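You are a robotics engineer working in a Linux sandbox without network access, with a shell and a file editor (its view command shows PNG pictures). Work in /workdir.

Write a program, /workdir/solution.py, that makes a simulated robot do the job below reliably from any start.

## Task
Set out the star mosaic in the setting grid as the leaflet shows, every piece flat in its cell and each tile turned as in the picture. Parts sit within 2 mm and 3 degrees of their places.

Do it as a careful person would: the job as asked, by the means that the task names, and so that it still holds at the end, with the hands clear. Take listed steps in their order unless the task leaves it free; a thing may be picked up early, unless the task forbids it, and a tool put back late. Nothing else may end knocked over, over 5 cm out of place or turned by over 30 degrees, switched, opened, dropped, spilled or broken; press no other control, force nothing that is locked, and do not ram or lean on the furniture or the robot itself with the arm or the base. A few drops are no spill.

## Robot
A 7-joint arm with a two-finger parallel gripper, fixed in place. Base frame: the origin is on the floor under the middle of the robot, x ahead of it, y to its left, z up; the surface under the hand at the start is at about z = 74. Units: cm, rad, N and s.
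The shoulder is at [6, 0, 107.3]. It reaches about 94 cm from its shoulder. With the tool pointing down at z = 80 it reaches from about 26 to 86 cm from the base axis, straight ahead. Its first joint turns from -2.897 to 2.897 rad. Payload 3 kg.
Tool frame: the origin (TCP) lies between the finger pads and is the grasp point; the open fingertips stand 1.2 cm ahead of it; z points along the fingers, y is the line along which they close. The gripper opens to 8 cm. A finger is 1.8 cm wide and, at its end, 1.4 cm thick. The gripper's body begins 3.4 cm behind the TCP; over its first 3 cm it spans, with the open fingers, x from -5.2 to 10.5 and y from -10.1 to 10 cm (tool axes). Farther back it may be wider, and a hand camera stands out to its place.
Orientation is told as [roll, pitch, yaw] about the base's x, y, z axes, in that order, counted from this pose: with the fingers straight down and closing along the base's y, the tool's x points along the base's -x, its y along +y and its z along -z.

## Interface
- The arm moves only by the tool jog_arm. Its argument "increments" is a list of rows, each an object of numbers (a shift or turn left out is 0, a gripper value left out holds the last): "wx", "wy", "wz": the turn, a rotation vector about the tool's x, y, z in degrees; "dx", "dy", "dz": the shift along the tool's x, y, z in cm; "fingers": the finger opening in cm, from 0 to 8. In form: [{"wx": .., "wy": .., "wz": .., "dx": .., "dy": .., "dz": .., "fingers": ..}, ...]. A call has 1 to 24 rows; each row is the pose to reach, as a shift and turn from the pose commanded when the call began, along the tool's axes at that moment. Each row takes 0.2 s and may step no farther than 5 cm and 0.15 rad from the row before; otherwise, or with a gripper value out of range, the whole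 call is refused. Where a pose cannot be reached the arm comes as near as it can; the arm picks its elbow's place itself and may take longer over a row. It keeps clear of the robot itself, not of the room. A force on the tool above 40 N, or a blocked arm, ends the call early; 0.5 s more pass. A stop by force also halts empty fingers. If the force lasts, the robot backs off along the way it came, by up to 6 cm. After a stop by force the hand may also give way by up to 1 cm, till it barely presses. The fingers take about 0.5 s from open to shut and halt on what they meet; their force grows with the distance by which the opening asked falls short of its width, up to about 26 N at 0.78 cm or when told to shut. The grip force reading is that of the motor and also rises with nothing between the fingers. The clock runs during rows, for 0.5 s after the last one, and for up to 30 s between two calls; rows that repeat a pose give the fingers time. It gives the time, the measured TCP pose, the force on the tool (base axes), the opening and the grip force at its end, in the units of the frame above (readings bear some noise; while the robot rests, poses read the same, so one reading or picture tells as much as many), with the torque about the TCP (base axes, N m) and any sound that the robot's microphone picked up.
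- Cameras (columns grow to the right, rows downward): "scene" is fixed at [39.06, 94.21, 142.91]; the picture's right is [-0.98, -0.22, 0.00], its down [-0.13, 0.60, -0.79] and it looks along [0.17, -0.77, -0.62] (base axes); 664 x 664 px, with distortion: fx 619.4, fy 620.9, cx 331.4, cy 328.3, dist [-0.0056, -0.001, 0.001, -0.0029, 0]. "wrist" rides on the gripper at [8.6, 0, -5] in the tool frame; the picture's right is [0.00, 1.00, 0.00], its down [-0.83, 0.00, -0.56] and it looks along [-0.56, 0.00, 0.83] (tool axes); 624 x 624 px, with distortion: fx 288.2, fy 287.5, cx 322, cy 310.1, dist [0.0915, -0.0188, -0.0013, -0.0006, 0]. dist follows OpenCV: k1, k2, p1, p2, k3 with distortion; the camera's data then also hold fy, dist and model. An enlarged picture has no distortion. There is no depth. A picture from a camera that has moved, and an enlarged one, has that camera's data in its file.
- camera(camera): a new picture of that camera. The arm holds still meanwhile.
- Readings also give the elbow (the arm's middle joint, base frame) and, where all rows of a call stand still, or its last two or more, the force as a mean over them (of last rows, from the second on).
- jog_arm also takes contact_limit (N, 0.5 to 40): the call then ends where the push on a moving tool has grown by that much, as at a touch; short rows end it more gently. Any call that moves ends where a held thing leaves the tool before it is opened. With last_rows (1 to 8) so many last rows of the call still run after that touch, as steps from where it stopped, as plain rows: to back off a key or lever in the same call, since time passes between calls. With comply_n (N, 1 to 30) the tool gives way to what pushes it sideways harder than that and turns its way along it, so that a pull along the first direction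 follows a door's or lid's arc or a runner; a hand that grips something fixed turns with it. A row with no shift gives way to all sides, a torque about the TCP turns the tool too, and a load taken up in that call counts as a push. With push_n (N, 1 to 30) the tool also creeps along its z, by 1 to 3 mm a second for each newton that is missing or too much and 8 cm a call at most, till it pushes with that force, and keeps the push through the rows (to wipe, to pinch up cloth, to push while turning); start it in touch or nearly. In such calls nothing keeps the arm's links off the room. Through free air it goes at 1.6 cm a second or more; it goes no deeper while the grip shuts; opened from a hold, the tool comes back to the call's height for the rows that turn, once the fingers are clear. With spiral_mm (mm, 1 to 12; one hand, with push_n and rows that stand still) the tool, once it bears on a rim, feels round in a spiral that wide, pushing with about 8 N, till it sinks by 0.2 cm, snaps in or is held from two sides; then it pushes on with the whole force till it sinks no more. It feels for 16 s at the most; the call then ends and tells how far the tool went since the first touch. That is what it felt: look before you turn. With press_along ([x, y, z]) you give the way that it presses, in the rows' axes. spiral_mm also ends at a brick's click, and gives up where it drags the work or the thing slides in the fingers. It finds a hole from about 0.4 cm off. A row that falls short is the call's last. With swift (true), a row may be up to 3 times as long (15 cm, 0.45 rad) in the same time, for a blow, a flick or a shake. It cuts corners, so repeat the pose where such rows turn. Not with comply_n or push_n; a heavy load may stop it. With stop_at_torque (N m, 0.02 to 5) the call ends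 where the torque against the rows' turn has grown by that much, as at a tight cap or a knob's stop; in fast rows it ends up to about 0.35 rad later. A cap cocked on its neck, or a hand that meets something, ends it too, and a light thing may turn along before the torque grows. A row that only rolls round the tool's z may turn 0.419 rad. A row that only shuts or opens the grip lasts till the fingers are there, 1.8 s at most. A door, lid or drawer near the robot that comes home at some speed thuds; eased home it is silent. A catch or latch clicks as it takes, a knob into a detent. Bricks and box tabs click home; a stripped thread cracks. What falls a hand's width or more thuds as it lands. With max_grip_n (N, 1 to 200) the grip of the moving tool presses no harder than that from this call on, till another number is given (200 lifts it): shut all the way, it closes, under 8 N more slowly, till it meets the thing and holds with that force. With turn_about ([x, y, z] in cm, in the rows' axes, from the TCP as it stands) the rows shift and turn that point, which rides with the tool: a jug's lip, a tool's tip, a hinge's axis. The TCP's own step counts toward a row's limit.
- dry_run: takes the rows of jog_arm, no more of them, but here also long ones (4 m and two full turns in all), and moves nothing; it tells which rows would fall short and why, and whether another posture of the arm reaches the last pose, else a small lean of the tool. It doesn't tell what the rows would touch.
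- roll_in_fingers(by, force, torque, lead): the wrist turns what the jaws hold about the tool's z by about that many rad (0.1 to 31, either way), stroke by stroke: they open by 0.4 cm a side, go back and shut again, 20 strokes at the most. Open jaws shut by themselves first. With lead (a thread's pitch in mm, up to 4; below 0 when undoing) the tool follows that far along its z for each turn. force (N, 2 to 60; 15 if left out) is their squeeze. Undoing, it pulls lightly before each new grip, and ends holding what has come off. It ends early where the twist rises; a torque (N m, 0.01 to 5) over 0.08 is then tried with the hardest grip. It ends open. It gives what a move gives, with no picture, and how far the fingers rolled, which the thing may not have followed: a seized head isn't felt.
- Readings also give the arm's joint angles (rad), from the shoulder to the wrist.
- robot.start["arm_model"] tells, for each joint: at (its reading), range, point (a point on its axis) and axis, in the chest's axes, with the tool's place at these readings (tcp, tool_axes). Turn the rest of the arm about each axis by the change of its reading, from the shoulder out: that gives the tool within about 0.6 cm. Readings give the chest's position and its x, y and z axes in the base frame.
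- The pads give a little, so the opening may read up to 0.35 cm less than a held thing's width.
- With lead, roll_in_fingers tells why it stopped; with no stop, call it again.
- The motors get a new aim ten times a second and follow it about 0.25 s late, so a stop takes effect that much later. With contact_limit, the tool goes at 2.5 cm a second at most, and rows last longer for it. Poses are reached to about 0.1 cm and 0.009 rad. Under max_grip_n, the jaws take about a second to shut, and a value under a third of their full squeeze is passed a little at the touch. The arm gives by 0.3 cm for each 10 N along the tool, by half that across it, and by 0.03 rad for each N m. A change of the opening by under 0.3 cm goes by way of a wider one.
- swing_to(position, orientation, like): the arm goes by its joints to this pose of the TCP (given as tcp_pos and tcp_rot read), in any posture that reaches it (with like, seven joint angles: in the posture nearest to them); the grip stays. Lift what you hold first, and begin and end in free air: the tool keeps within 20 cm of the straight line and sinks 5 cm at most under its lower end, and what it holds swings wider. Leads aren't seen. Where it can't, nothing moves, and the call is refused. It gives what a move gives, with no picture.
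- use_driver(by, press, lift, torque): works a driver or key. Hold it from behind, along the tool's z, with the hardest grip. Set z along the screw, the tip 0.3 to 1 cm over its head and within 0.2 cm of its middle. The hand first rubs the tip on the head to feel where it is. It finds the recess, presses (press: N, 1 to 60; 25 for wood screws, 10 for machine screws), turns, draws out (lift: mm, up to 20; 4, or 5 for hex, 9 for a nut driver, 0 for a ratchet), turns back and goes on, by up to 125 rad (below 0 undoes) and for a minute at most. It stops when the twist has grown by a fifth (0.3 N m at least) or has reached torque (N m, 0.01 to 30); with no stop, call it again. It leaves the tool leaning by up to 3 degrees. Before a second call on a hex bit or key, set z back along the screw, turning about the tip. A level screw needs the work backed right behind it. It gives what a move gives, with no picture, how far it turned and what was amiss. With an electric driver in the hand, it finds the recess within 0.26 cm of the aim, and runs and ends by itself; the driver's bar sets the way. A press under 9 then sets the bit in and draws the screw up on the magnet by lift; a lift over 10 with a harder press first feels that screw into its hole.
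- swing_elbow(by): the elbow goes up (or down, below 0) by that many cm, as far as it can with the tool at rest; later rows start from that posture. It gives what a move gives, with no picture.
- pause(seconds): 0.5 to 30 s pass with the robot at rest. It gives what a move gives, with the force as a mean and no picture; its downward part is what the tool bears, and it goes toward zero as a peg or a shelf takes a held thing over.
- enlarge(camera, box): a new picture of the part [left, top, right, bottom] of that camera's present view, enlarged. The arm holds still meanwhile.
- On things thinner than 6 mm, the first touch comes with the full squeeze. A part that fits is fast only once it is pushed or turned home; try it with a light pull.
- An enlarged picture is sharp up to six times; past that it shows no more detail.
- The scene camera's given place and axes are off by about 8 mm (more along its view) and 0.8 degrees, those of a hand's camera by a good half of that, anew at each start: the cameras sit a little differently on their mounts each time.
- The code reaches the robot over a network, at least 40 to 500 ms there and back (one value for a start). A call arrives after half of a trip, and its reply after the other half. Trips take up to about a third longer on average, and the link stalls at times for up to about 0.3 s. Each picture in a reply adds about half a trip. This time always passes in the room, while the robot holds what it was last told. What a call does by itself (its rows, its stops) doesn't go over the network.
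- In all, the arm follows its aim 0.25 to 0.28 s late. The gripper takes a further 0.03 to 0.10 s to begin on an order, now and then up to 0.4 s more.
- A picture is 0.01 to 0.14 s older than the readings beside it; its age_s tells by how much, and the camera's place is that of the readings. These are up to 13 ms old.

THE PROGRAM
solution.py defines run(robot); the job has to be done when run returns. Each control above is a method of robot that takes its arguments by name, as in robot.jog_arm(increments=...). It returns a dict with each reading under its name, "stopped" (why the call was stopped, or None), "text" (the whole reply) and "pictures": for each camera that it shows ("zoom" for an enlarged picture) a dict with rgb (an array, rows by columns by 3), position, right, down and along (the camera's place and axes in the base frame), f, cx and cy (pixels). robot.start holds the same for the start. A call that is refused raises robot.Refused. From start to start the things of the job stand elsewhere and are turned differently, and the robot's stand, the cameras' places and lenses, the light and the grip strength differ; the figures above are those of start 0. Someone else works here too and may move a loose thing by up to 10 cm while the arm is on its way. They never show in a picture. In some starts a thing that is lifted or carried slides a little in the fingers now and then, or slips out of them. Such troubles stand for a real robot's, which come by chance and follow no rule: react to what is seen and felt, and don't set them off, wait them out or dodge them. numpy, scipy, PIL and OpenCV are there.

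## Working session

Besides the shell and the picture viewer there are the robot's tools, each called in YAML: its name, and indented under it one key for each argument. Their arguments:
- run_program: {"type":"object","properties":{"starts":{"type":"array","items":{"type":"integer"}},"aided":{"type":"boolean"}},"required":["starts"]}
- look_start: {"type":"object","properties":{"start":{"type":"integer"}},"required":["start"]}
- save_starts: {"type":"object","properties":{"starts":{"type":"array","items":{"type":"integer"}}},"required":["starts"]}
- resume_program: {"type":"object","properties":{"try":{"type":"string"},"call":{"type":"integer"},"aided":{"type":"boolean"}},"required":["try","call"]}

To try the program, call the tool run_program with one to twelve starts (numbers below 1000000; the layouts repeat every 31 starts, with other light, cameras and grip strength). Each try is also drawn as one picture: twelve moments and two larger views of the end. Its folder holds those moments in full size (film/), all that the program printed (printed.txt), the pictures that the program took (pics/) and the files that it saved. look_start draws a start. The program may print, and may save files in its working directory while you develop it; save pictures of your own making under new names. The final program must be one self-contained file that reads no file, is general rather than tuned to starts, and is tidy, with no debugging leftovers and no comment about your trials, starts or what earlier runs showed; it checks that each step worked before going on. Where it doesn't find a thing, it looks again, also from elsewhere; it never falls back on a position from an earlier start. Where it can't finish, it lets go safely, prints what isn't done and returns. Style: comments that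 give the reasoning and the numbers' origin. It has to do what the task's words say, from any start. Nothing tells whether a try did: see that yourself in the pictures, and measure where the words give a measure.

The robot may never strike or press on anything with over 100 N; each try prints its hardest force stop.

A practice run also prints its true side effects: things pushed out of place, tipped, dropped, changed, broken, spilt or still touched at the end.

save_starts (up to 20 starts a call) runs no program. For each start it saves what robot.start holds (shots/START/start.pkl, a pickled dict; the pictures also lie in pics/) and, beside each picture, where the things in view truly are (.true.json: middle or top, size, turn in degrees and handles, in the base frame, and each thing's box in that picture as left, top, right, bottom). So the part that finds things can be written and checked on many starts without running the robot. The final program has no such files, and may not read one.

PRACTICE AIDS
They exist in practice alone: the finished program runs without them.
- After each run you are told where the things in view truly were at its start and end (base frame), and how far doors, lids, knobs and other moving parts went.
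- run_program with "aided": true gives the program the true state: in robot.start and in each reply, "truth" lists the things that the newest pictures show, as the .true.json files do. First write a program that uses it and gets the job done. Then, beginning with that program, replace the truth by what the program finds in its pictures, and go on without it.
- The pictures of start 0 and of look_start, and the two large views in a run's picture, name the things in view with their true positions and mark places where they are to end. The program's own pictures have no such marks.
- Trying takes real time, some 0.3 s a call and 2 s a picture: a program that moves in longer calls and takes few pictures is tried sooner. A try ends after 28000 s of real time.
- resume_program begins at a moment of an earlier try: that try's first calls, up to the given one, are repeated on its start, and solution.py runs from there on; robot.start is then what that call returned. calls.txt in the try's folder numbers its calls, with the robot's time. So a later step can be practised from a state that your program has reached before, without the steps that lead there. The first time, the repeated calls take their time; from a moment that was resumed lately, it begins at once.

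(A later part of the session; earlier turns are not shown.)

```bash
cd /workdir; cat dev/parts/7_job.py
```

```text
# ---------------------------------------------------------------- the job

# Viewpoints in the grid's frame: x, y, height and yaw of the upright tool.
OVERVIEWS = ((-1, 0, 29, 0), (-13, 30, 29, 0), (-13, -30, 29, 0))
SCREW_VIEWS = ((-3, 5, 18, -1.4), (3, -4, 19, 1.57), (2, -3, 18, 2.9))
CLOSE_VIEWS = tuple((-RIM, RIM, 4, yaw) for yaw in (3.0, 1.5, 0.0, -1.2))
CARD_VIEWS = ((3, 2, 32, 0), (1, -6, 30, 0), (1, 8, 30, 0))
GRID_VIEWS = ((-5, 0, 14, 0), (0, -5, 14, 1.57), (0, 5, 14, -1.3), (3, 0, 16, 3.0))
SEARCH_VIEWS = ((-4, 36, 22, 1.2), (-22, 22, 22, 0.5), (-24, 0, 22, 0), (-22, -22, 22, -0.5),
                (-4, -36, 22, -1.2), (0, -20, 24, 2.4), (0, 22, 24, 3.0))
REST = (-16, 0, 28, 0)

ATTEMPTS = 16   # for one slot, fetching from afar included


class Job:
    def __init__(self, robot):
        self.robot, self.arm = robot, Arm(robot)
        self.mount, self.balance = np.eye(4), np.ones(3)
        self.bench = self.planner = None
        self.slots = []
        self.carried, self.held = None, None   # the piece in the fingers and its pose in the tool

    # ---- looking

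    def look(self):
        picture = self.robot.camera(camera="wrist")["pictures"]["wrist"]
        return self.prepare(View(picture, self.arm.gap))

    def prepare(self, view):
        """Applies what is known of the camera, and masks the hand and the leaflet."""
        view.correct(self.mount, self.balance)
        if self.bench:
            view.hide(self.bench.card_points())
        return view

    def look_from(self, frame, viewpoint):
        self.travel(frame @ upright(viewpoint[:3], viewpoint[3]), fingers=8)
        return self.look()

    def look_at(self, piece, lookout):
        """Looks at a loose piece from close by. Returns the pieces that were seen there."""
        self.travel(lookout, 8)
        # Doubts and failures tell only if the look does not renew the piece.
        piece.doubts += 1
        on_grid = self.bench.over_grid(piece.points(), 0).any()
        seen = self.bench.scan(self.look(), piece.pose[:3, 3], 16, on_grid)
        piece.failures += 1
        return seen

    # ---- getting ready

    def locate_grid(self):
        """The grid's rough pose, its x pointing away from the robot."""
        floor = TABLE + PLATE
        pictures = self.robot.start["pictures"]
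        views = [View(pictures["scene"]), self.prepare(View(pictures["wrist"], self.arm.gap))]
        bearings, yaws = [0.0, 0.8, -0.8, 1.6, -1.6], np.radians(np.arange(-44, 46, 2))
        while True:
            finds = (find_grid(view, flat((35, 0, floor)), (65, 95), yaws) for view in views)
            score, grid = max(finds, key=lambda find: find[0])
            if score > 0.35:
                off = yaw_of(grid) - self.arm.bearing(grid)
                return grid @ flat((0, 0, 0), -np.pi / 2 * np.round(off / (np.pi / 2)))
            if not bearings:
                raise Trouble("the setting grid was not found")
            views = [self.look_from(flat((0, 0, floor), bearings.pop(0)), (55, 0, 32, 0)),
                     View(self.robot.camera(camera="scene")["pictures"]["scene"])]

    def feel_floor(self, grid):
        """The grid's pose at the height felt in two of its cells."""
        heights = []
        for cell, above in (((-PITCH / 2, PITCH / 2), 2.2), ((PITCH / 2, -PITCH / 2), 0.9)):
            tool = grid @ upright((*cell, TIP), 0)
            self.travel(raised(tool, 4), PRESS_GAP)
            heights.append(self.touch(tool, above, 2.5))
            self.arm.move(raised(self.arm.aim, 4))
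            if heights[-1] is None:
                raise Setback("the grid was not felt where it was seen")
            grid = raised(grid, heights[-1] - tool[2, 3])
        if np.ptp(heights) > 0.12:
            raise Setback("two cells were felt at different heights")
        return raised(grid, np.mean(heights) - heights[-1])

    def set_up(self):
        """Calibrates the hand camera, feels the grid's height and finds the leaflet."""
        def refind(view, heights, span):
            yaws = np.radians(np.arange(-span, span + 0.1))
            finds = (find_grid(view, raised(grid, height), 20, yaws) for height in heights)
            return max(finds, key=lambda find: find[0])[1]

        grid = self.locate_grid()
        grid = refind(self.look_from(grid, (-6, 0, 26, 0)), np.arange(-3.6, 4, 0.6), 4)
        views = [self.look_from(grid, viewpoint) for viewpoint in (*OVERVIEWS, *SCREW_VIEWS)]
        # Till the mount is known, each view shows the grid a little elsewhere.
        grids = [raised(refind(view, np.arange(-1.2, 1.3, 0.6), 2), -0.3) for view in views]
        mount, grid, _ = calibrate(views, sight_screws(views, grids, 0.7), grid)
        grey = np.median(Map(views[0], grid, 2 * PITCH, 2).rgb, (0, 1))
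        self.balance = self.balance * GREY / grey

        # Raising the grid by some height and the camera on its mount alike changes no view.
        felt = self.feel_floor(grid)
        lowered = pose((0, 0, grid[2, 3] - felt[2, 3]))
        self.mount = inverse(STATED_MOUNT) @ lowered @ STATED_MOUNT @ mount
        # A screw seen from all sides, right under the fingers, fixes where it matters most.
        views += [self.look_from(felt, viewpoint) for viewpoint in CLOSE_VIEWS]
        sights = sight_screws([self.prepare(view) for view in views], [felt] * len(views), 0.4)
        self.mount, grid, errors = calibrate(views, sights, felt, felt[2, 3])
        if np.sum(errors < 0.8) < max(10, 0.6 * len(errors)):
            raise Setback("the hand camera could not be calibrated on the grid's screws")

        views = [self.prepare(view) for view in views]
        self.bench = Bench(grid, *self.locate_card(grid, views[0]))
        self.planner = Planner(self.arm, self.bench, STATED_MOUNT @ self.mount)
        self.slots = mosaic(grid)
        for view in views[:len(OVERVIEWS)]:
            self.bench.scan(self.prepare(view), view.tool[:3, 3] + 7 * grid[:3, 0], (30, 32))
        self.survey(lambda: len(self.bench.loose) >= len(self.slots))
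        self.bench.mark_spots()

    def locate_card(self, grid, first_view):
        table = raised(grid, 0.2 - PLATE)
        more = (self.look_from(grid, viewpoint) for viewpoint in CARD_VIEWS)
        for view in itertools.chain([first_view], more):
            card = find_card(view, table)
            if card:
                return raised(card[0], -0.2), card[1]
        raise Setback("the leaflet was not found")

    def survey(self, enough):
        """Looks over the table, and the grid too, till enough is found."""
        for viewpoint in (*SEARCH_VIEWS, *OVERVIEWS[1:], *GRID_VIEWS):
            if enough():
                break
            view = self.look_from(self.bench.grid, viewpoint)
            self.bench.scan(view, view.tool[:3, 3], 32, on_grid=viewpoint in GRID_VIEWS)

    def search(self, kind):
        """Looks for a loose piece of a kind: all over the table, then under the other pieces."""
        bench = self.bench
        self.survey(lambda: bench.loose_of(kind))
        others = sorted(bench.loose, key=lambda piece: piece.score)
        while not bench.loose_of(kind):
            if not others:
                raise Trouble(f"no loose {kind} was found")
            # Only a close look tells that a piece lies on something, which may be the missing one.
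            piece = others.pop(0)
            for seen in self.look_at(piece, self.planner.lookout(piece)):
                if not bench.lies_flat(seen) and not bench.over_grid(seen.points(), 0).any():
                    under = flat((*seen.pose[:2, 3], bench.table + THICK), yaw_of(seen.pose))
                    bench.loose.append(Piece(kind, under))

    # ---- moving

    def travel(self, target, fingers=None):
        """Goes through free air to a pose and comes to rest there."""
        points, step = np.vstack([BODY, fingertips(self.arm.gap), fingertips(fingers or 0)]), 4.5
        if self.carried:
            points, step = np.vstack([points, Piece(self.carried.kind, self.held).points(2.0)]), 2.5
        poses = (self.planner.route(target, points, step) if self.planner
                 else self.arm.glide(self.arm.aim, target, step))
        self.arm.follow(poses + [target] * 2, fingers)
        self.arm.take_bearings()

    def rise_to(self, height):
        self.arm.move(raised(self.arm.aim, max(0.0, height - self.arm.aim[2, 3])), 1.5)

    def touch(self, tool, above, below):
        """The TCP's height where the fingertips meet something near a pose, or None."""
        self.arm.move(raised(tool, above), fingers=PRESS_GAP)
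        return self.arm.tool[2, 3] if self.arm.feel(raised(tool, -below)) else None

    # ---- handling a piece

    def slide(self, plan):
        piece = plan.piece
        height = self.touch(plan.tool, 1.0, 0.5)
        # A piece that is felt too high time and again leans on something, and is dragged off it.
        if height is None or abs(height - plan.tool[2, 3]) > 0.4 and piece.failures < 2:
            raise Setback("the piece is not felt where it was seen")
        self.arm.drag((plan.goal - piece.pose)[:3, 3])
        piece.pose = plan.goal
        self.arm.move(raised(self.arm.aim, HOVER))
        self.arm.take_bearings()

    def pick(self, plan):
        arm, piece = self.arm, plan.piece
        arm.move(raised(plan.tool, 1.3), fingers=plan.gap)
        target = plan.tool
        for _ in range(3):
            if arm.feel(target, 4.0) and arm.tool[2, 3] > plan.tool[2, 3] + 0.25:
                raise Setback("a finger met something beside the piece")
            error = arm.tool[:3, 3] - plan.tool[:3, 3]
            if abs(error[2]) < 0.12 and np.hypot(*error[:2]) < 0.25:
                break
            target = pose(-error) @ arm.aim
        arm.set_fingers(0)
        if abs(arm.gap - width_of(piece)) > 0.35:
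            on_edge = abs(arm.gap - THICK) < 0.25
            arm.set_fingers(plan.gap)
            if on_edge:
                # A strip that has fallen may stand on its narrow side: a finger tips it over.
                inwards = np.sign((inverse(arm.aim) @ self.bench.grid)[1, 3])
                arm.feel(arm.aim @ pose((0, inwards * (plan.gap / 2 + 0.6), 0)), 5.0)
            raise Setback("the fingers did not close on the piece's width")
        # The fingers centre the piece between them; along them it stays where it lay.
        error = (inverse(plan.tool) @ arm.tool)[:3, 3] * (1, 0, 1)
        self.carried, self.held = piece, pose(-error) @ inverse(plan.tool) @ piece.pose
        self.bench.loose.remove(piece)
        # The piece is carried just clear of all others: what slips has not far to fall.
        lowest = Piece(piece.kind, arm.aim @ self.held).points()[:, 2].min()
        arm.move(raised(arm.aim, max(self.bench.grid[2, 3] + THICK + 1.3 - lowest, 1.5)), 1.0)

    def let_go(self, play):
        """Opens by play more than the piece's width. Returns the piece where it was let go."""
        piece, self.carried = self.carried, None
        piece.pose = self.arm.tool @ self.held
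        # Fingertips that rest on a neighbour could catch on its edge as they open.
        self.arm.follow([raised(self.arm.aim, 0.06)])
        self.arm.set_fingers(width_of(piece) + play)
        return piece

    def has_slipped(self):
        return self.arm.gap < width_of(self.carried) - 0.4

    def check_grip(self):
        """Measures how the piece sits in the fingers, for it may have slid."""
        view, kind = self.look(), self.carried.kind
        expected = view.tool @ self.held
        level = fit_piece(view, kind, expected, LYING, (0.3, 0.15, 0.1))
        shift, turn, _ = misfit(level.pose, expected, kind)
        if level.score > 0.6 and shift < 0.18 and turn < 0.04:
            # Both the look before the grasp and this one are good to about 0.06.
            self.held = inverse(view.tool) @ part_way(expected, level.pose, 0.5)
            return
        slides = (pose((shift, 0, drop), (0, turn, 0)) for shift in (0, -0.7, 0.7)
                  for drop in (0, 0.25) for turn in (0, -0.15, 0.15))
        fit = max((fit_piece(view, kind, view.tool @ slide @ self.held, FREE) for slide in slides),
                  key=lambda fit: fit.score)
        sunk = fit_piece(view, kind, raised(expected, -0.2), SUNK)
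        # One picture tells depth poorly, so the free fit has to be clearly the best.
        fit = ranked([(-level.score, level), (-sunk.score, sunk), (0.12 - fit.score, fit)])[0]
        # Glare may wash out a piece that the fingers still feel; the check in its cell tells then.
        if fit.score > 0.6:
            self.held = inverse(view.tool) @ fit.pose
        elif self.has_slipped():
            raise Setback("the piece is not in the fingers as expected")

    def lower_into(self, goal):
        """Lowers the carried piece till it stands between the ribs of its cell."""
        arm, kind = self.arm, self.carried.kind
        self.travel(raised(goal, THICK + 1.3) @ inverse(self.held))
        lag = np.zeros(3)
        for _ in range(4):
            self.check_grip()
            target = goal @ inverse(self.held)
            if tilt_of(target) > 0.2:
                raise Setback("the piece has turned in the fingers")
            arm.move(pose(-lag) @ raised(target, THICK + 0.4), 1.0)
            # The fingertips stay 0.2 above the ribs, on whose sharp tops the force jumps.
            arm.feel(pose(-lag) @ raised(target, PINCHES[0] + RIB - THICK + 0.2))
            if self.has_slipped():
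                raise Setback("the piece has slipped")
            offset = inverse(goal) @ arm.tool @ self.held
            worst = np.abs(offset[:2, 3]) + abs(yaw_of(offset)) * np.array(HALF[kind][::-1])
            if offset[2, 3] < RIB + 0.35 and worst.max() < 0.15:
                return
            lag = (arm.tool - arm.aim)[:3, 3] * (0.7, 0.7, 0)
            arm.move(raised(arm.aim, THICK + 0.4 - offset[2, 3]), 1.0)
        if offset[2, 3] > RIB + 0.45:
            raise Setback("the piece does not go down into its cell")
        arm.feel(raised(arm.aim, -THICK - 0.5))

    def put_down(self, goal):
        tool = goal @ inverse(self.held)
        self.travel(raised(tool, PLATE + THICK + 1.3))
        self.arm.move(raised(tool, 1.4), 1.0)
        self.arm.feel(raised(tool, -0.4))
        self.bench.loose.append(self.let_go(1.2))
        self.arm.move(raised(self.arm.aim, HOVER))

    def is_covered(self, plan):
        """Feels above a strip that shows poorly: a second one lying along it hardly shows."""
        piece, upper = plan.piece, raised(plan.tool, PINCHES[0] + THICK)
        unsure = piece.kind == "strip" and piece.score < 0.8 and self.bench.lies_flat(piece)
        return unsure and self.touch(upper, 0.9, 0.4) is not None

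    def lift_off(self, piece):
        """Carries away a piece that has been felt, but not seen, on top of another."""
        self.rise_to(piece.pose[2, 3] + HOVER)
        plan = self.planner.carry([piece])
        if not plan:
            raise Setback("a piece on top of another cannot be taken off")
        # Above its neighbours the fingers can open wide. As they shut they draw it straight.
        wide = width_of(piece) + 3.2
        if self.bench.room([plan.tool], fingertips(wide), 0.3)[0] > 0.04:
            plan = plan._replace(gap=wide)
        self.travel(raised(plan.tool, HOVER), plan.gap)
        self.bench.loose.append(piece)
        self.pick(plan)
        self.put_down(plan.goal)

    def press_on(self, where, level):
        """Presses on the middle of a piece. Returns the height of its top, unless below level."""
        tool = upright(raised(where, TIP)[:3, 3], yaw_of(self.arm.aim @ DOWN))
        self.arm.move(raised(tool, 2.0), fingers=PRESS_GAP)
        height = self.touch(tool, 0.9, where[2, 3] - level + 0.8)
        return None if height is None or height - TIP < level - 0.3 else height - TIP

    def nudge(self, where, goal):
        """Slides the piece under the fingertips to its goal, then round a small circle there.

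        Sunk by 0.15 the arm presses with 5 N more, and no longer once the piece has dropped.
        """
        way, turn = (goal - where)[:3, 3] * (1, 1, 0), wrap(4 * yaw_of(inverse(where) @ goal)) / 4
        pressing = raised(self.arm.aim, -0.15)
        slid = upright(pressing[:3, 3] + way, yaw_of(pressing @ DOWN) + turn)
        line = self.arm.glide(pressing, slid, 0.15, 0.02, eased=False)
        angles = np.arctan2(way[1], way[0]) + np.linspace(0, 2 * np.pi, 13)
        circle = [pose(0.35 * level_way(angle)) @ slid for angle in angles]
        self.arm.follow([pressing] + line + circle)

    def seat(self, slot, piece=None):
        """Checks a piece by sight and by touch, and slides it home if it rides on a rib."""
        level = slot.pose[2, 3]
        for turn in range(4):
            if turn or not piece:
                piece = Piece(slot.kind, slot.pose, doubts=turn % 2)
            self.rise_to(piece.pose[2, 3] + 2.5)
            self.travel(self.planner.lookout(piece), 8)
            view = self.look()
            fit = find_at_cell(view, slot, piece.pose)
            height = fit and self.press_on(fit.pose, level)
            if not height:
                raise Setback(f"the piece is not {'felt' if fit else 'seen'} at its cell")
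            # With one edge on a rib its middle would be 0.25 higher. Far off the cell's middle
            # the fingertips may have felt a neighbour instead.
            offset = (inverse(slot.pose) @ fit.pose)[:2, 3]
            if abs(height - level) < 0.12 and np.all(abs(offset) < 0.4 * np.array(HALF[slot.kind])):
                self.bench.seated[slot.name] = Piece(slot.kind, slot.pose)
                self.rise_to(level + HOVER)
                return
            if turn and height > level + 0.8 * THICK:
                self.lift_off(Piece(slot.kind, raised(fit.pose, height - fit.pose[2, 3])))
                continue
            felt = fit_riding(view, slot, fit.pose, height)
            self.nudge((felt if felt.score > 0.45 else fit).pose, slot.pose)
            self.rise_to(level + HOVER)
        raise Setback("the piece does not settle into its cell")

    # ---- the steps

    def choose(self, slot):
        """The pieces that come in question for a slot, and the next plan if there is one."""
        bench = self.bench
        near = bench.pieces_at(Piece(slot.kind, slot.pose).points(1.0), 2.0)
        in_way = [piece for piece in near if bench.over_grid(piece.points(1.0), 0).any()]
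        if not in_way:
            self.search(slot.kind)
        pieces = in_way or bench.loose_of(slot.kind)
        fitting = [piece for piece in pieces if piece.kind == slot.kind and len(in_way) < 2]
        return pieces, self.planner.direct(fitting, slot) or self.planner.fetch(pieces)

    def approach(self, slot):
        """Brings the hand over a piece for this slot. The plan rests on a fresh, close look."""
        bench, planner = self.bench, self.planner
        seen, checked = [], set()
        for looks in range(12):
            pieces, plan = self.choose(slot)
            # With no plan, a piece may have been moved or been seen where there is none.
            unchecked = [piece for piece in bench.loose
                         if piece not in checked and (piece in pieces or piece.score < 0.8)]
            if not plan and not unchecked:
                for piece in pieces:
                    piece.failures += 1
                raise Setback(f"no {pieces[0].kind} can be gripped")
            piece = plan.piece if plan else unchecked[0]
            # A tile that is to be set is measured from right above its grasp, as it is later
            # in the fingers. Any close look will do for moving a piece that lies flat.
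            to_set = plan and plan.deed == "set"
            from_hover = to_set and piece.kind != "strip" and not piece.doubts
            lookout = raised(plan.tool, HOVER) if from_hover else planner.lookout(piece)
            there = planner.way_cost(self.arm.aim, lookout) < 0.15
            fresh = piece in seen and (there or not to_set and bench.lies_flat(piece))
            if plan and (fresh or looks > 4 and piece in checked):
                if not (there and from_hover):
                    self.travel(raised(plan.tool, HOVER), plan.gap)
                return plan
            seen = self.look_at(piece, lookout)
            checked.update(seen)
        raise Setback("no piece stays where it was seen")

    def advance(self, slot):
        """Takes one step towards filling a slot."""
        bench = self.bench
        for piece in bench.loose:
            if same_piece(piece, slot, 3) and piece.failures % 4 < 2:
                # It has come to lie on its own cell. Sliding it home and lifting it take turns.
                piece.failures += 1
                self.seat(slot, piece)
                bench.loose.remove(piece)
                return
        plan = self.approach(slot)
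        plan.piece.failures += 1
        if plan.deed == "slide":
            self.slide(plan)
        elif self.is_covered(plan):
            self.lift_off(Piece(plan.piece.kind, raised(plan.piece.pose, THICK)))
        elif plan.deed == "carry":
            self.pick(plan)
            self.put_down(plan.goal)
        else:
            self.pick(plan)
            self.set_in(slot, plan.goal)

    def set_in(self, slot, goal):
        try:
            self.lower_into(goal)
            self.let_go(0.6)
            self.seat(slot)
        except Setback:
            if apart(self.arm.aim, slot.pose) < 6:
                # A piece may lie in the cell all the same, and there it hardly shows.
                self.bench.loose.append(Piece(slot.kind, slot.pose, failures=1, doubts=1))
            raise

    def fill(self, slot):
        # What one look after a setback misses, the next may show from another side.
        upset, sides = False, itertools.cycle((0, 1.5, -1.3))
        for _ in range(ATTEMPTS):
            try:
                if upset:
                    self.recover(next(sides))
                    upset = False
                self.straighten_arm()
                self.advance(slot)
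            except Setback as setback:
                print(f"{slot.name}: {setback}")
                upset = True
            if slot.name in self.bench.seated:
                return
        raise Trouble(f"{slot.name} did not succeed")

    def straighten_arm(self):
        if self.arm.is_twisted():
            rest = self.bench.grid @ upright(REST[:3], REST[3])
            self.travel(rest)
            self.arm.unwind(rest)

    def recover(self, side=0.0):
        """Frees the hand after a setback and looks at what lies under it."""
        arm, bench = self.arm, self.bench
        where = arm.aim[:3, 3]
        arm.follow([arm.aim])
        if self.carried and not self.has_slipped():
            self.set_aside()
        elif self.carried and arm.gap > PRESS_GAP:
            self.let_go(0.6)   # lifted by the edge that is still caught, it would turn over
        self.carried = None
        self.rise_to(bench.table + 9)
        spot = flat((*where[:2], bench.table + 10))
        # From the near side the camera looks ahead, past the fingers.
        back = 3 + max(0, 3 - arm.spare_reach(spot @ DOWN))
        view = self.look_from(flat(spot[:3, 3], arm.bearing(spot)), (-back, 0, 0, side))
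        bench.scan(view, where, 20, on_grid=bench.over_grid(where, 12))

    def set_aside(self):
        """Lays the carried piece on the table if there is a way, else on what is under it."""
        arm, piece = self.arm, self.carried
        self.rise_to(self.bench.grid[2, 3] + 2 * THICK + 2.5)
        piece.pose = arm.aim @ self.held
        goal = next(self.planner.goals(piece, arm.aim), None)
        if goal is None:
            arm.feel(raised(arm.aim, -6))
            self.bench.loose.append(self.let_go(0.8))
        else:
            self.put_down(goal)

    def doubtful_slots(self):
        """The slots in which no view of the whole grid shows the right piece."""
        def shows(view, slot):
            if slot.kind == "strip":
                return looks_black(view, slot.pose)
            fit = fit_piece(view, slot.kind, slot.pose, LYING, (0.3, 0.15, 0.1))
            return fit.score > 0.5 and same_piece(fit, slot, 0.2)

        slots = self.slots
        for viewpoint in GRID_VIEWS:
            if slots:
                view = self.look_from(self.bench.grid, viewpoint)
                slots = [slot for slot in slots if not shows(view, slot)]
        return slots

    def work(self):
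        for attempts_left in (2, 1, 0):
            try:
                self.set_up()
                break
            except Setback as setback:
                if not attempts_left:
                    raise
                print(f"Setting up anew: {setback}")
                self.rise_to(TABLE + 15)
        for _ in range(3):
            for slot in self.slots:
                if slot.name not in self.bench.seated:
                    self.fill(slot)
            for slot in self.doubtful_slots():
                try:
                    self.seat(slot)
                except Setback as setback:
                    print(f"{slot.name}: {setback}")
                    del self.bench.seated[slot.name]
                    self.recover()
            if len(self.bench.seated) == len(self.slots):
                return
        raise Trouble("not all pieces stay in their cells")

    def withdraw(self):
        """Lays down whatever is still held and takes the hand clear."""
        if self.carried:
            self.set_aside()
        self.rise_to(TABLE + 9)
        if self.bench:
            self.travel(self.bench.grid @ upright(REST[:3], REST[3]), fingers=8)


def run(robot):
    job = Job(robot)
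    try:
        job.work()
        print("The mosaic is set out.")
    except Exception as trouble:   # whatever ends the work, the hand still has to let go safely
        left = [slot.name for slot in job.slots if slot.name not in job.bench.seated]
        print(f"Not done ({trouble!r}):", "; ".join(left) or "the whole mosaic")
    try:
        job.withdraw()
    except Setback as setback:
        print(f"The hand did not withdraw: {setback}")
```

```bash
cd /workdir; cat dev/parts/5_bench.py dev/parts/6_plan.py
```

```text
# ---------------------------------------------------------------- what is known of the table

def box_edges(spans, step):
    points = box_points(spans, step)
    return points[np.sum((points == points.min(0)) | (points == points.max(0)), 1) >= 2]


BODY = np.vstack([box_edges(box, 1.0) for box in HAND_BOXES])


def fingertips(gap):
    spans = ((-FINGER_WIDE / 2, FINGER_WIDE / 2), (gap / 2, gap / 2 + FINGER_THICK), (TIP, TIP))
    tip = box_points(spans, 0.5)
    return np.unique(np.vstack([tip, tip * (1, -1, 1)]), axis=0)


def slid_to(where, eye, height):
    """A pose moved along an eye's line of sight to another height."""
    sight = where[:3, 3] - eye[:3, 3]
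    return pose(sight * (height - where[2, 3]) / sight[2]) @ where


def is_near(piece, view):
    """Within 25 a tile looks 2 px wider for each cm that it lies higher, and is seldom missed."""
    return np.linalg.norm((piece.pose - view.camera)[:3, 3]) < 25


def lookalikes(find, eye, height):
    """Where a find may lie at this height. A strip's ends are hard to spot among other things."""
    shifts = (0, -0.8, 0.8, -1.6, 1.6, -2.4, 2.4) if find.kind == "strip" else (0,)
    return [slid_to(find.pose @ pose((shift, 0, 0)), eye, height) for shift in shifts]


class Bench:
    """The grid, the leaflet, the loose pieces and those already set."""

    def __init__(self, grid, card, card_half):
        self.grid, self.card, self.card_half = grid, card, card_half
        self.table = grid[2, 3] - PLATE
        self.loose, self.seated = [], {}

    def card_points(self):
        slope = box_points(((0, 0), (-self.card_half, self.card_half), (0, CARD_HEIGHT)), 2.0)
        slope[:, 0] = slope[:, 2] * np.tan(CARD_LEAN)
        return place_points(self.card, slope)

    def mark_spots(self):
        """Notes where pieces may be put down: the box round those found is surely table."""
        places = place_points(inverse(self.grid), [self.grid[:3, 3]] +
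                              [piece.pose[:3, 3] for piece in self.loose if piece.score > 0.6])
        spans = (*zip(places.min(0)[:2], places.max(0)[:2]), (THICK - PLATE,) * 2)
        self.spots = place_points(self.grid, np.unique(box_points(spans, 1.5), axis=0))

    def off_spots(self, where):
        return np.linalg.norm(self.spots - where[:3, 3], axis=1).min()

    def over_grid(self, points, margin):
        local = place_points(inverse(self.grid), points)
        return np.abs(local[..., :2]).max(-1) < GRID_HALF + margin

    def way_past_grid(self, points):
        """How far points beyond the grid have to go sideways to get past it, with 1.5 to spare."""
        ahead, aside, _ = place_points(inverse(self.grid), points).T
        way = GRID_HALF + 1.5 - max(aside.min(), -aside.max())
        return max(0.0, way) * (ahead.max() > GRID_HALF)

    def surface(self, points, margin, skip=()):
        """The height of whatever lies under these points, or within margin of them."""
        height = np.where(self.over_grid(points, margin), self.grid[2, 3] + RIB, self.table)
        for piece in [*self.loose, *self.seated.values()]:
            if piece not in skip:
                height = np.maximum(height, piece.top_at(points, margin))
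        behind, along, _ = np.moveaxis(place_points(inverse(self.card), points), -1, 0)
        card = np.clip(behind / np.tan(CARD_LEAN), 0, CARD_HEIGHT)
        card = np.where(abs(along) < self.card_half + 0.7, card, 0)
        return np.maximum(height, self.table + np.maximum(card, BOX_HEIGHT * (behind > BOX_DEPTH)))

    def room(self, tools, points, margin, skip=()):
        """How high points of the tool stay above everything, at each of these poses."""
        world = np.array([place_points(tool, points) for tool in tools])
        return np.min(world[..., 2] - self.surface(world, margin, skip), -1)

    def lies_flat(self, piece):
        return abs(piece.pose[2, 3] - self.table - THICK) < 0.1 and tilt_of(piece.pose) < 0.02

    def loose_of(self, kind):
        return [piece for piece in self.loose if piece.kind == kind]

    def seated_of(self, kind):
        return [piece for piece in self.seated.values() if piece.kind == kind]

    def is_credible(self, piece):
        """Ribs and shadows can look like a propped piece, so a faint one has to be missing."""
        known = [other for other in self.loose_of(piece.kind)
                 if self.lies_flat(other) and other.score > 0.75 and not other.doubts]
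        missing = len(known + self.seated_of(piece.kind)) < COUNTS[piece.kind]
        return piece.doubts < 3 and (missing or self.lies_flat(piece) or piece.score > 0.8)

    def pieces_at(self, points, margin):
        return {piece for piece in self.loose if np.isfinite(piece.top_at(points, margin)).any()}

    def pieces_on(self, piece):
        return {other for other in self.pieces_at(piece.points(1.0), -0.2)
                if other.pose[2, 3] > piece.pose[2, 3] + 0.3}

    def rested(self, kind, where):
        """The lowest pose at this place in which a piece lies on top of all that is there."""
        a, b = HALF[kind]
        level, base = levelled(where), box_points(((-a, a), (-b, b), (1, 1)), 0.6)
        find = Piece(kind, where)
        itself = [piece for piece in self.loose_of(kind) if same_piece(piece, find, 3)
                  or overlap(piece, find) and apart(piece.pose, where) < 1.5]
        under = self.surface(place_points(level, base), -0.1, itself)
        plane = linprog((0, 0, 1), -base, -under, bounds=((-0.4, 0.4), (-0.4, 0.4), (None, None))).x
        return raised(level, plane[2] + THICK - where[2, 3]) @ pose(turn=(plane[1], -plane[0], 0))

    def measure(self, view, rough):
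        """The exact pose of a find. A piece lies flat on the table unless something props it."""
        lying = self.measure_level(view, rough, self.table + THICK)
        if lying.score > 0.75:
            return lying
        propped = self.measure_propped(view, rough)
        if is_near(rough, view):
            stacked = self.measure_level(view, rough, self.table + 2 * THICK)   # on what it hides
            propped = stacked if stacked.score > max(0.85, propped.score - 0.03) else propped
        return propped if propped.score > max(0.6, lying.score + 0.15) else lying

    def measure_level(self, view, rough, top):
        """A fit of a find as lying level beside the grid, with its top at this height.

        What was spotted may be the piece's side and shadow as well as its top. Among so many
        starts some fit by chance, so only a clear fit outdoes the first one.
        """
        fits = []
        for depth in (0, THICK / 2, THICK):
            for guess in lookalikes(rough, view.camera, top - depth):
                start = Piece(rough.kind, levelled(raised(guess, depth)))
                on_grid = self.over_grid(start.points(2.0), -0.5).any()
                fits.append(start if on_grid else fit_piece(view, rough.kind, start.pose, LYING))
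                if fits[-1].score > 0.85:
                    return fits[-1]
        return fits[0]

    def measure_propped(self, view, rough):
        """The best fit of a find among the poses in which other things would hold it up."""
        def can_rest(where):
            # Between the ribs a piece may lie up to their height lower.
            sunk = 0.2 + RIB * self.over_grid(Piece(kind, where).points(2.0), 0).any()
            top = self.rested(kind, where)[2, 3]
            return top > self.table + THICK + 0.2 and -0.3 < top - where[2, 3] < sunk

        def settle(fit):
            lowered = slid_to(fit.pose, view.camera, self.rested(kind, fit.pose)[2, 3])
            return fit_piece(view, kind, self.rested(kind, lowered), LYING)

        kind, starts = rough.kind, [rough.pose]
        for height in self.table + np.arange(1.5, 3.1, 0.3):
            rests = (self.rested(kind, guess) for guess in lookalikes(rough, view.camera, height))
            starts += [raised(rest, height - rest[2, 3]) for rest in rests]
        fits = [fit_piece(view, kind, start, FREE) for start in starts if can_rest(start)]
        # A tile whose side is taken for its top seems to float. A clear one is fitted anew.
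        fits += [settle(fit) for fit in fits
                 if kind != "strip" and fit.score > 0.7 and not can_rest(fit.pose)]
        fits = [fit for fit in fits if fit.score > 0.5 and tilt_of(fit.pose) < 0.5
                and can_rest(fit.pose) and (kind != "strip" or looks_black(view, fit.pose))]
        if not fits:
            return Piece(kind, rough.pose)
        best = likeliest(fits)
        # One picture tells depth poorly. What lies under the piece tells it better.
        settled = settle(best)
        agrees = settled.score > best.score - 0.03 and abs((settled.pose - best.pose)[2, 3]) < 0.45
        return settled if agrees else best

    def scan(self, view, centre, half, on_grid=False):
        """Brings the loose pieces round a point up to date with a view. Returns those seen."""
        frame = flat((*centre[:2], self.table + THICK), yaw_of(self.grid))

        def in_view(piece):
            top = piece.points(1.2)
            top = top[top[:, 2] >= np.median(top[:, 2])]
            sight = view.camera[:3, 3] - piece.pose[:3, 3]
            return (np.all(np.abs((inverse(frame) @ piece.pose)[:2, 3]) < np.subtract(half, 2))
                    and sight[2] > 0.45 * np.linalg.norm(sight)
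                    and view.sample(view.project(top)[None])[1].mean() > 0.85)

        kinds = [kind for kind in HALF if len(self.seated_of(kind)) < COUNTS[kind]]
        finds = [find for find in spot_pieces(view, frame, half, kinds)
                 if not self.over_grid(find.pose[:3, 3], 0)]
        if on_grid:
            for piece in self.seated_of("strip"):
                view.hide(piece.points(2.0))   # black on black shows no edges
            finds += spot_pieces(view, raised(self.grid, RIB + THICK), GRID_HALF + 6, kinds)
        # Glare may hide a known piece's colours, but hardly its edges.
        known = [piece for piece in self.loose if in_view(piece)]
        finds = distinct([find for find in finds if not self.is_seated(find, view)])
        finds = [find for find in finds
                 if in_view(find) and not any(same_piece(find, piece, 0.4) for piece in known)]
        fits = [self.measure(view, piece) for piece in known + finds]
        fits = distinct([fit for fit in fits if fit.score > 0.5 and not self.is_seated(fit, view)])
        for fit in fits:
            fit.failures = max([old.failures for old in self.loose_of(fit.kind)
                                if overlap(old, fit)], default=0)
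        others = [old for old in self.loose if not any(overlap(old, fit) for fit in fits)]
        self.loose = fits + others
        for piece in set(others) & set(known):
            piece.doubts += is_near(piece, view) and not self.pieces_on(piece)
        self.loose = [piece for piece in self.loose if self.is_credible(piece)]
        return fits

    def is_seated(self, find, view):
        """Whether a find is a seated piece. To one eye that may seem to lie higher than it does."""
        lowered = Piece(find.kind, slid_to(find.pose, view.camera, self.grid[2, 3] + THICK))
        return any(same_piece(lowered, piece, 0.6) for piece in self.seated.values())


# ---------------------------------------------------------------- choosing grasps

# The hand meets a piece at the pose tool, its fingers open to gap, and takes it to the pose
# goal. The deed is to "set" it in its slot, or to "carry" or "slide" it to a handier spot.
Plan = namedtuple("Plan", "deed piece tool gap goal")

HOVER = 5.5       # from this high a tile and its neighbours are in view
PRESS_GAP = 0.5   # nearly shut: the fingertips press as one without squeezing each other
# How deep the fingertips grip. Resting on the neighbours they then hold a piece level with
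# the ribs' tops. The lesser depth gets hold of a piece that sits between ribs.
PINCHES = (0.6, 0.38)


def width_of(piece):
    return 2 * HALF[piece.kind][1]


def quarters_of(piece):
    return (0, 2) if piece.kind == "strip" else range(4)


def grasp_pose(piece, quarter, offset, depth, share=1.0):
    """The tool across a piece, with this share of its tilt. The depth counts on the lower side.

    The hand camera is on the side of negative offsets.
    """
    spot = piece.pose @ flat((0, 0, 0), quarter * np.pi / 2) @ pose((offset, 0, 0))
    frame = part_way(levelled(spot), spot, share)
    drop = HALF[piece.kind][1] * abs(frame[:3, 2] @ spot[:3, 1])
    return frame @ upright((0, 0, TIP - depth - drop), 0)


def tool_at_goal(plan):
    return plan.goal @ inverse(plan.piece.pose) @ plan.tool


def ranked(entries):
    """The items of (cost, item) pairs, cheapest first."""
    return [item for _, item in sorted(entries, key=lambda entry: entry[0])]


def pressing_pose(piece, way, lean, yaw):
    """The tool leaning this way, its lowest fingertip edge on the near side of a piece's top."""
    tool = pose(turn=lean * level_way(way - np.pi / 2)) @ upright((0, 0, 0), yaw)
    tips = place_points(tool, fingertips(PRESS_GAP))
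    lowest = tips[tips[:, 2] < tips[:, 2].min() + 0.05].mean(0)
    # The spot is 1.1 inside a tile's edge, and on a strip's middle line.
    near = -level_way(way) @ piece.pose[:3, :3] * ((3, 0, 0) if piece.kind == "strip" else 1.3)
    return pose(place_points(piece.pose, near) - lowest) @ tool


def level_way(angle):
    return np.array([np.cos(angle), np.sin(angle), 0.0])


class Planner:
    """Finds moves that the arm reaches and that leave room for fingers and hand."""

    def __init__(self, arm, bench, camera):
        self.arm, self.bench = arm, bench
        # A strip is held with one end right under the camera: only there is that end's outline
        # sharp, and 0.8 farther out it would leave the picture.
        self.strip_offset = camera[0, 3] + 0.1 - HALF["strip"][0]

    def hand_cost(self, tool, skip=()):
        """Infinite where the hand can't be; more than 0 where its body comes near something."""
        room = self.bench.room([tool], BODY, 0.3, skip)[0] if self.arm.reaches(tool) else -1
        return np.inf if room < 0 else max(0.0, 2 - room)

    def way_cost(self, start, end):
        turn = self.arm.wrist_turn(start) - self.arm.wrist_turn(end)
        return 0.03 * apart(start, end) + 0.5 * abs(turn)

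    def spare_over(self, where):
        return self.arm.spare_reach(upright(raised(where, TIP)[:3, 3], 0))

    def lookout(self, piece):
        """An upright pose that shows a piece whole; a strip from the side, with both its ends.

        Glare may hide a piece, so each doubt brings another side and a greater height.
        """
        lack = max(0.0, 2 - self.spare_over(piece.pose))
        height = HOVER + 3 * (piece.kind == "strip") + 2 * piece.doubts + lack
        at = piece.pose[:3, 3] - lack * level_way(self.arm.bearing(piece.pose)) + (0, 0, height)
        options = []
        for quarter, rise in itertools.product(quarters_of(piece), (0, 4, 8)):
            tool = raised(upright(at, yaw_of(piece.pose) + (quarter + 1) * np.pi / 2), rise)
            way = self.way_cost(self.arm.aim, tool)
            # The camera looks ahead, to a piece beyond reach, where the hand isn't turned.
            cost = rise + lack * (1 - np.cos(self.arm.wrist_turn(tool))) / 2
            cost += self.hand_cost(tool) + (abs(way - 1) if piece.doubts else way)
            options.append((cost, tool))
        return ranked(options)[0]

    def grasps(self, piece, offsets, depths=PINCHES, shares=(1.0,)):
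        """All workable grasps at these offsets from a piece's middle, as (cost, tool, gap)."""
        if self.bench.pieces_on(piece):
            return
        # Play, margin and cost. Every third time a tight fit is left out, so a slide gets its turn.
        fits = [(1.2, 0.3, 0)] + [(0.8, 0.15, 2)] * (piece.failures % 3 < 2)
        choices = itertools.product(quarters_of(piece), offsets, depths, shares)
        for quarter, offset, depth, share in choices:
            tool = grasp_pose(piece, quarter, offset, depth, share)
            cost = self.hand_cost(tool) + 2 * self.way_cost(self.arm.aim, tool)
            if np.isinf(cost) or not self.arm.reaches(raised(tool, HOVER)):
                continue
            # After each failure another side of the piece is favoured.
            cost += piece.failures * (3 + 2 * ((quarter + piece.failures) % 2))
            cost += 2 * abs(offset) / HALF[piece.kind][0] - 15 * depth - 4 * share
            for play, margin, tight in fits:
                gap = width_of(piece) + play
                if self.bench.room([tool], fingertips(gap), margin, [piece])[0] > 0.04:
                    yield cost + tight, tool, gap
                    break

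    def direct(self, pieces, slot):
        """The best plan that takes one of these pieces straight to a slot, or None."""
        plans = []
        for piece in pieces:
            grasps = self.grasps(piece, (self.strip_offset if piece.kind == "strip" else 0.0,))
            for (cost, tool, gap), turn in itertools.product(grasps, SAME_TURNS[slot.kind]):
                plan = Plan("set", piece, tool, gap, slot.pose @ flat((0, 0, 0), turn * np.pi / 2))
                end = tool_at_goal(plan)
                # With no neighbour under the fingers the piece goes right down.
                held_up = self.bench.room([end], fingertips(width_of(piece)), 0, [piece])[0] < -0.2
                cost += self.hand_cost(end, [piece]) + self.way_cost(tool, end) + 1.5 * held_up
                if np.isfinite(cost):
                    plans.append((cost, plan))
        return next(iter(ranked(plans)), None)

    def first_passable(self, plans, lift):
        """The first of these plans whose way the robot itself finds within reach, or None."""
        for plan in itertools.islice(plans, 12):
            end = tool_at_goal(plan)
            if self.arm.can_pass([raised(plan.tool, HOVER), plan.tool, raised(end, lift), end]):
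                return plan
        return None

    def carry(self, pieces):
        """The best plan that carries one of these pieces to a handier spot, or None."""
        grasps = []
        for piece in pieces:
            # The whole width of the fingers stays on the piece.
            offsets = np.linspace(-1, 1, 7) * (HALF[piece.kind][0] - 1.0)
            depths, shares = PINCHES, (1.0,)
            if not self.bench.lies_flat(piece):
                # It may leave room only for a shallow pinch, or for a more upright hand.
                depths, shares = (*PINCHES, 0.25), (1.0, 0.6, 0.3, 0.0)
            for cost, tool, gap in self.grasps(piece, offsets, depths, shares):
                grasps.append((cost, (piece, tool, gap)))
        plans = (Plan("carry", piece, tool, gap, goal) for piece, tool, gap in ranked(grasps)[:12]
                 for goal in self.goals(piece, tool))
        return self.first_passable(plans, 3)

    def goals(self, piece, tool):
        """The best few spots, with finger room all round, for a piece that is held like this."""
        bench, held, goals = self.bench, inverse(piece.pose) @ tool, []
        for turn in (0.0, -0.4, 0.4, -0.8, 0.8, -1.57, 1.57):
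            yaw = yaw_of(piece.pose) + turn
            patch = Piece(piece.kind, flat((0, 0, 0), yaw)).points(2.0)
            covered = bench.surface(bench.spots[:, None] + patch, 2.6, [piece]) > bench.table
            for spot in bench.spots[~covered.any(1)]:
                goal = flat(spot, yaw)
                spare = self.spare_over(goal)
                if spare > 2 and apart(goal, piece.pose) > 3:
                    # The outer 12 cm of the reach are kept free for pieces that are slid in.
                    cost = self.way_cost(tool, goal @ held) + abs(turn) + 0.3 * max(0, 12 - spare)
                    goals.append((cost, goal))
        fitting = (goal for goal in ranked(goals) if self.hand_cost(goal @ held, [piece]) < np.inf)
        return itertools.islice(fitting, 0, 12, 4)

    def grips_at(self, piece, where):
        """For each grip of a piece lying here: its cost and the loose pieces in its way."""
        bench, tips = self.bench, fingertips(width_of(piece) + 1.2)
        there, lack = Piece(piece.kind, where), 2 * max(0.0, 2.5 - self.spare_over(where))
        # With no grip at all as yet, the next slide should at least have a free way.
        yield lack + 8 + 1.5 * bench.way_past_grid(there.points()), set()
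        for quarter in quarters_of(piece):
            tool = grasp_pose(there, quarter, 0, PINCHES[1])
            if self.arm.reaches(tool) and bench.room([tool], tips, 0.6, bench.loose)[0] > 0:
                crowd = bench.pieces_at(place_points(tool, tips), 0.6)
                yield lack + self.hand_cost(tool, bench.loose), crowd

    def slide_goal(self, piece):
        """Where to slide a piece so that it can be gripped, and which pieces must go first."""
        bench, points, on_it = self.bench, piece.points(0.8), self.bench.pieces_on(piece)
        # What is close by already does not bar a slide away from it.
        points = points[bench.surface(points, 0.5, [piece]) <= bench.table]
        places = [(-1.0, piece.pose, on_it)]
        for angle in yaw_of(piece.pose) + np.arange(24 * bench.lies_flat(piece)) * np.pi / 12:
            in_way = on_it
            for distance in range(1, SLIDE + 1):
                shift = distance * level_way(angle)
                goal = pose(shift) @ piece.pose
                # It stays near the known part of the table, or at least heads for it.
                strays = bench.off_spots(goal) > max(4, bench.off_spots(piece.pose) - distance / 2)
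                if strays or np.any(bench.surface(points + shift, 0.5, bench.loose) > bench.table):
                    break
                in_way = in_way | bench.pieces_at(points + shift, 0.5)
                # A strip follows best along its length.
                across = abs(shift @ piece.pose[:3, 1]) * (piece.kind == "strip")
                places.append((0.1 * distance + 0.3 * across, goal, in_way))
        options = []
        for cost, goal, in_way in places:
            for grip_cost, crowd in self.grips_at(piece, goal):
                first = (in_way | crowd) - {piece}
                options.append((cost + grip_cost + 1.5 * len(first), (goal, first)))
        return ranked(options)[0]

    def fetch(self, pieces):
        """A plan that makes one of these pieces handier, or else one that is in their way."""
        considered = set()
        while pieces:
            goals = {piece: self.slide_goal(piece) for piece in pieces}
            free = [(piece, goal) for piece, (goal, first) in goals.items()
                    if not first and goal is not piece.pose]
            plan = self.slide(free) or self.carry(pieces)
            if plan:
                return plan
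            considered.update(pieces)
            pieces = [piece for piece in self.bench.loose if piece not in considered
                      and any(piece in first for _, first in goals.values())]
        return None

    def slide(self, moves):
        """The best plan that slides one of these pieces to its goal, or None.

        Fingertips that press on its top take a piece along, however the hand is turned,
        and a hand that leans outwards reaches 10 cm farther than an upright one.
        """
        # Beyond a lean of 0.8 the arm's wrist would come within 3 cm of the pieces.
        leans, asides = np.arange(0, 0.81, 0.1), (0, -0.3, 0.3, -0.6, 0.6)
        turns, plans = np.arange(-1.6, 3.3, 0.4), []
        for (piece, goal), lean, aside, turn in itertools.product(moves, leans, asides, turns):
            bearing = self.arm.bearing(piece.pose)
            tool = pressing_pose(piece, bearing + aside, lean, bearing + turn)
            plan = Plan("slide", piece, tool, PRESS_GAP, goal)
            cost = (2 * self.way_cost(self.arm.aim, tool) + 3 * lean + abs(aside)
                    + 2 * max(0, 1.5 - self.arm.spare_reach(tool))
                    + piece.failures * (3 + np.sin(2 * turn + 2 * piece.failures)))
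            for station in (tool, tool_at_goal(plan), raised(tool, HOVER)):
                cost += self.hand_cost(station) if np.isfinite(cost) else 0
            if np.isfinite(cost):
                plans.append((cost, plan))
        return self.first_passable(ranked(plans), 0)

    def route(self, end, points, step):
        """Poses to end that keep points of the tool clear, drawing back or up if need be."""
        start, routes = self.arm.aim, []
        needed = min(0.8, *self.bench.room([start, end], points, 0.5)) - 0.05
        for back, up in ((0, 0), (0, 1.2), (3, 0), (7, 0), (7, 2), (12, 2), (12, 6), (18, 12)):
            shift = pose(-back * self.bench.grid[:3, 0] + (0, 0, up))
            stations = [start, shift @ start, shift @ end, end] if back or up else [start, end]
            poses = [p for a, b in zip(stations, stations[1:]) for p in self.arm.glide(a, b, step)]
            room = self.bench.room(poses, points, 0.5).min()
            if room >= needed:
                return poses
            routes.append((-room, poses))
        return ranked(routes)[0]
```

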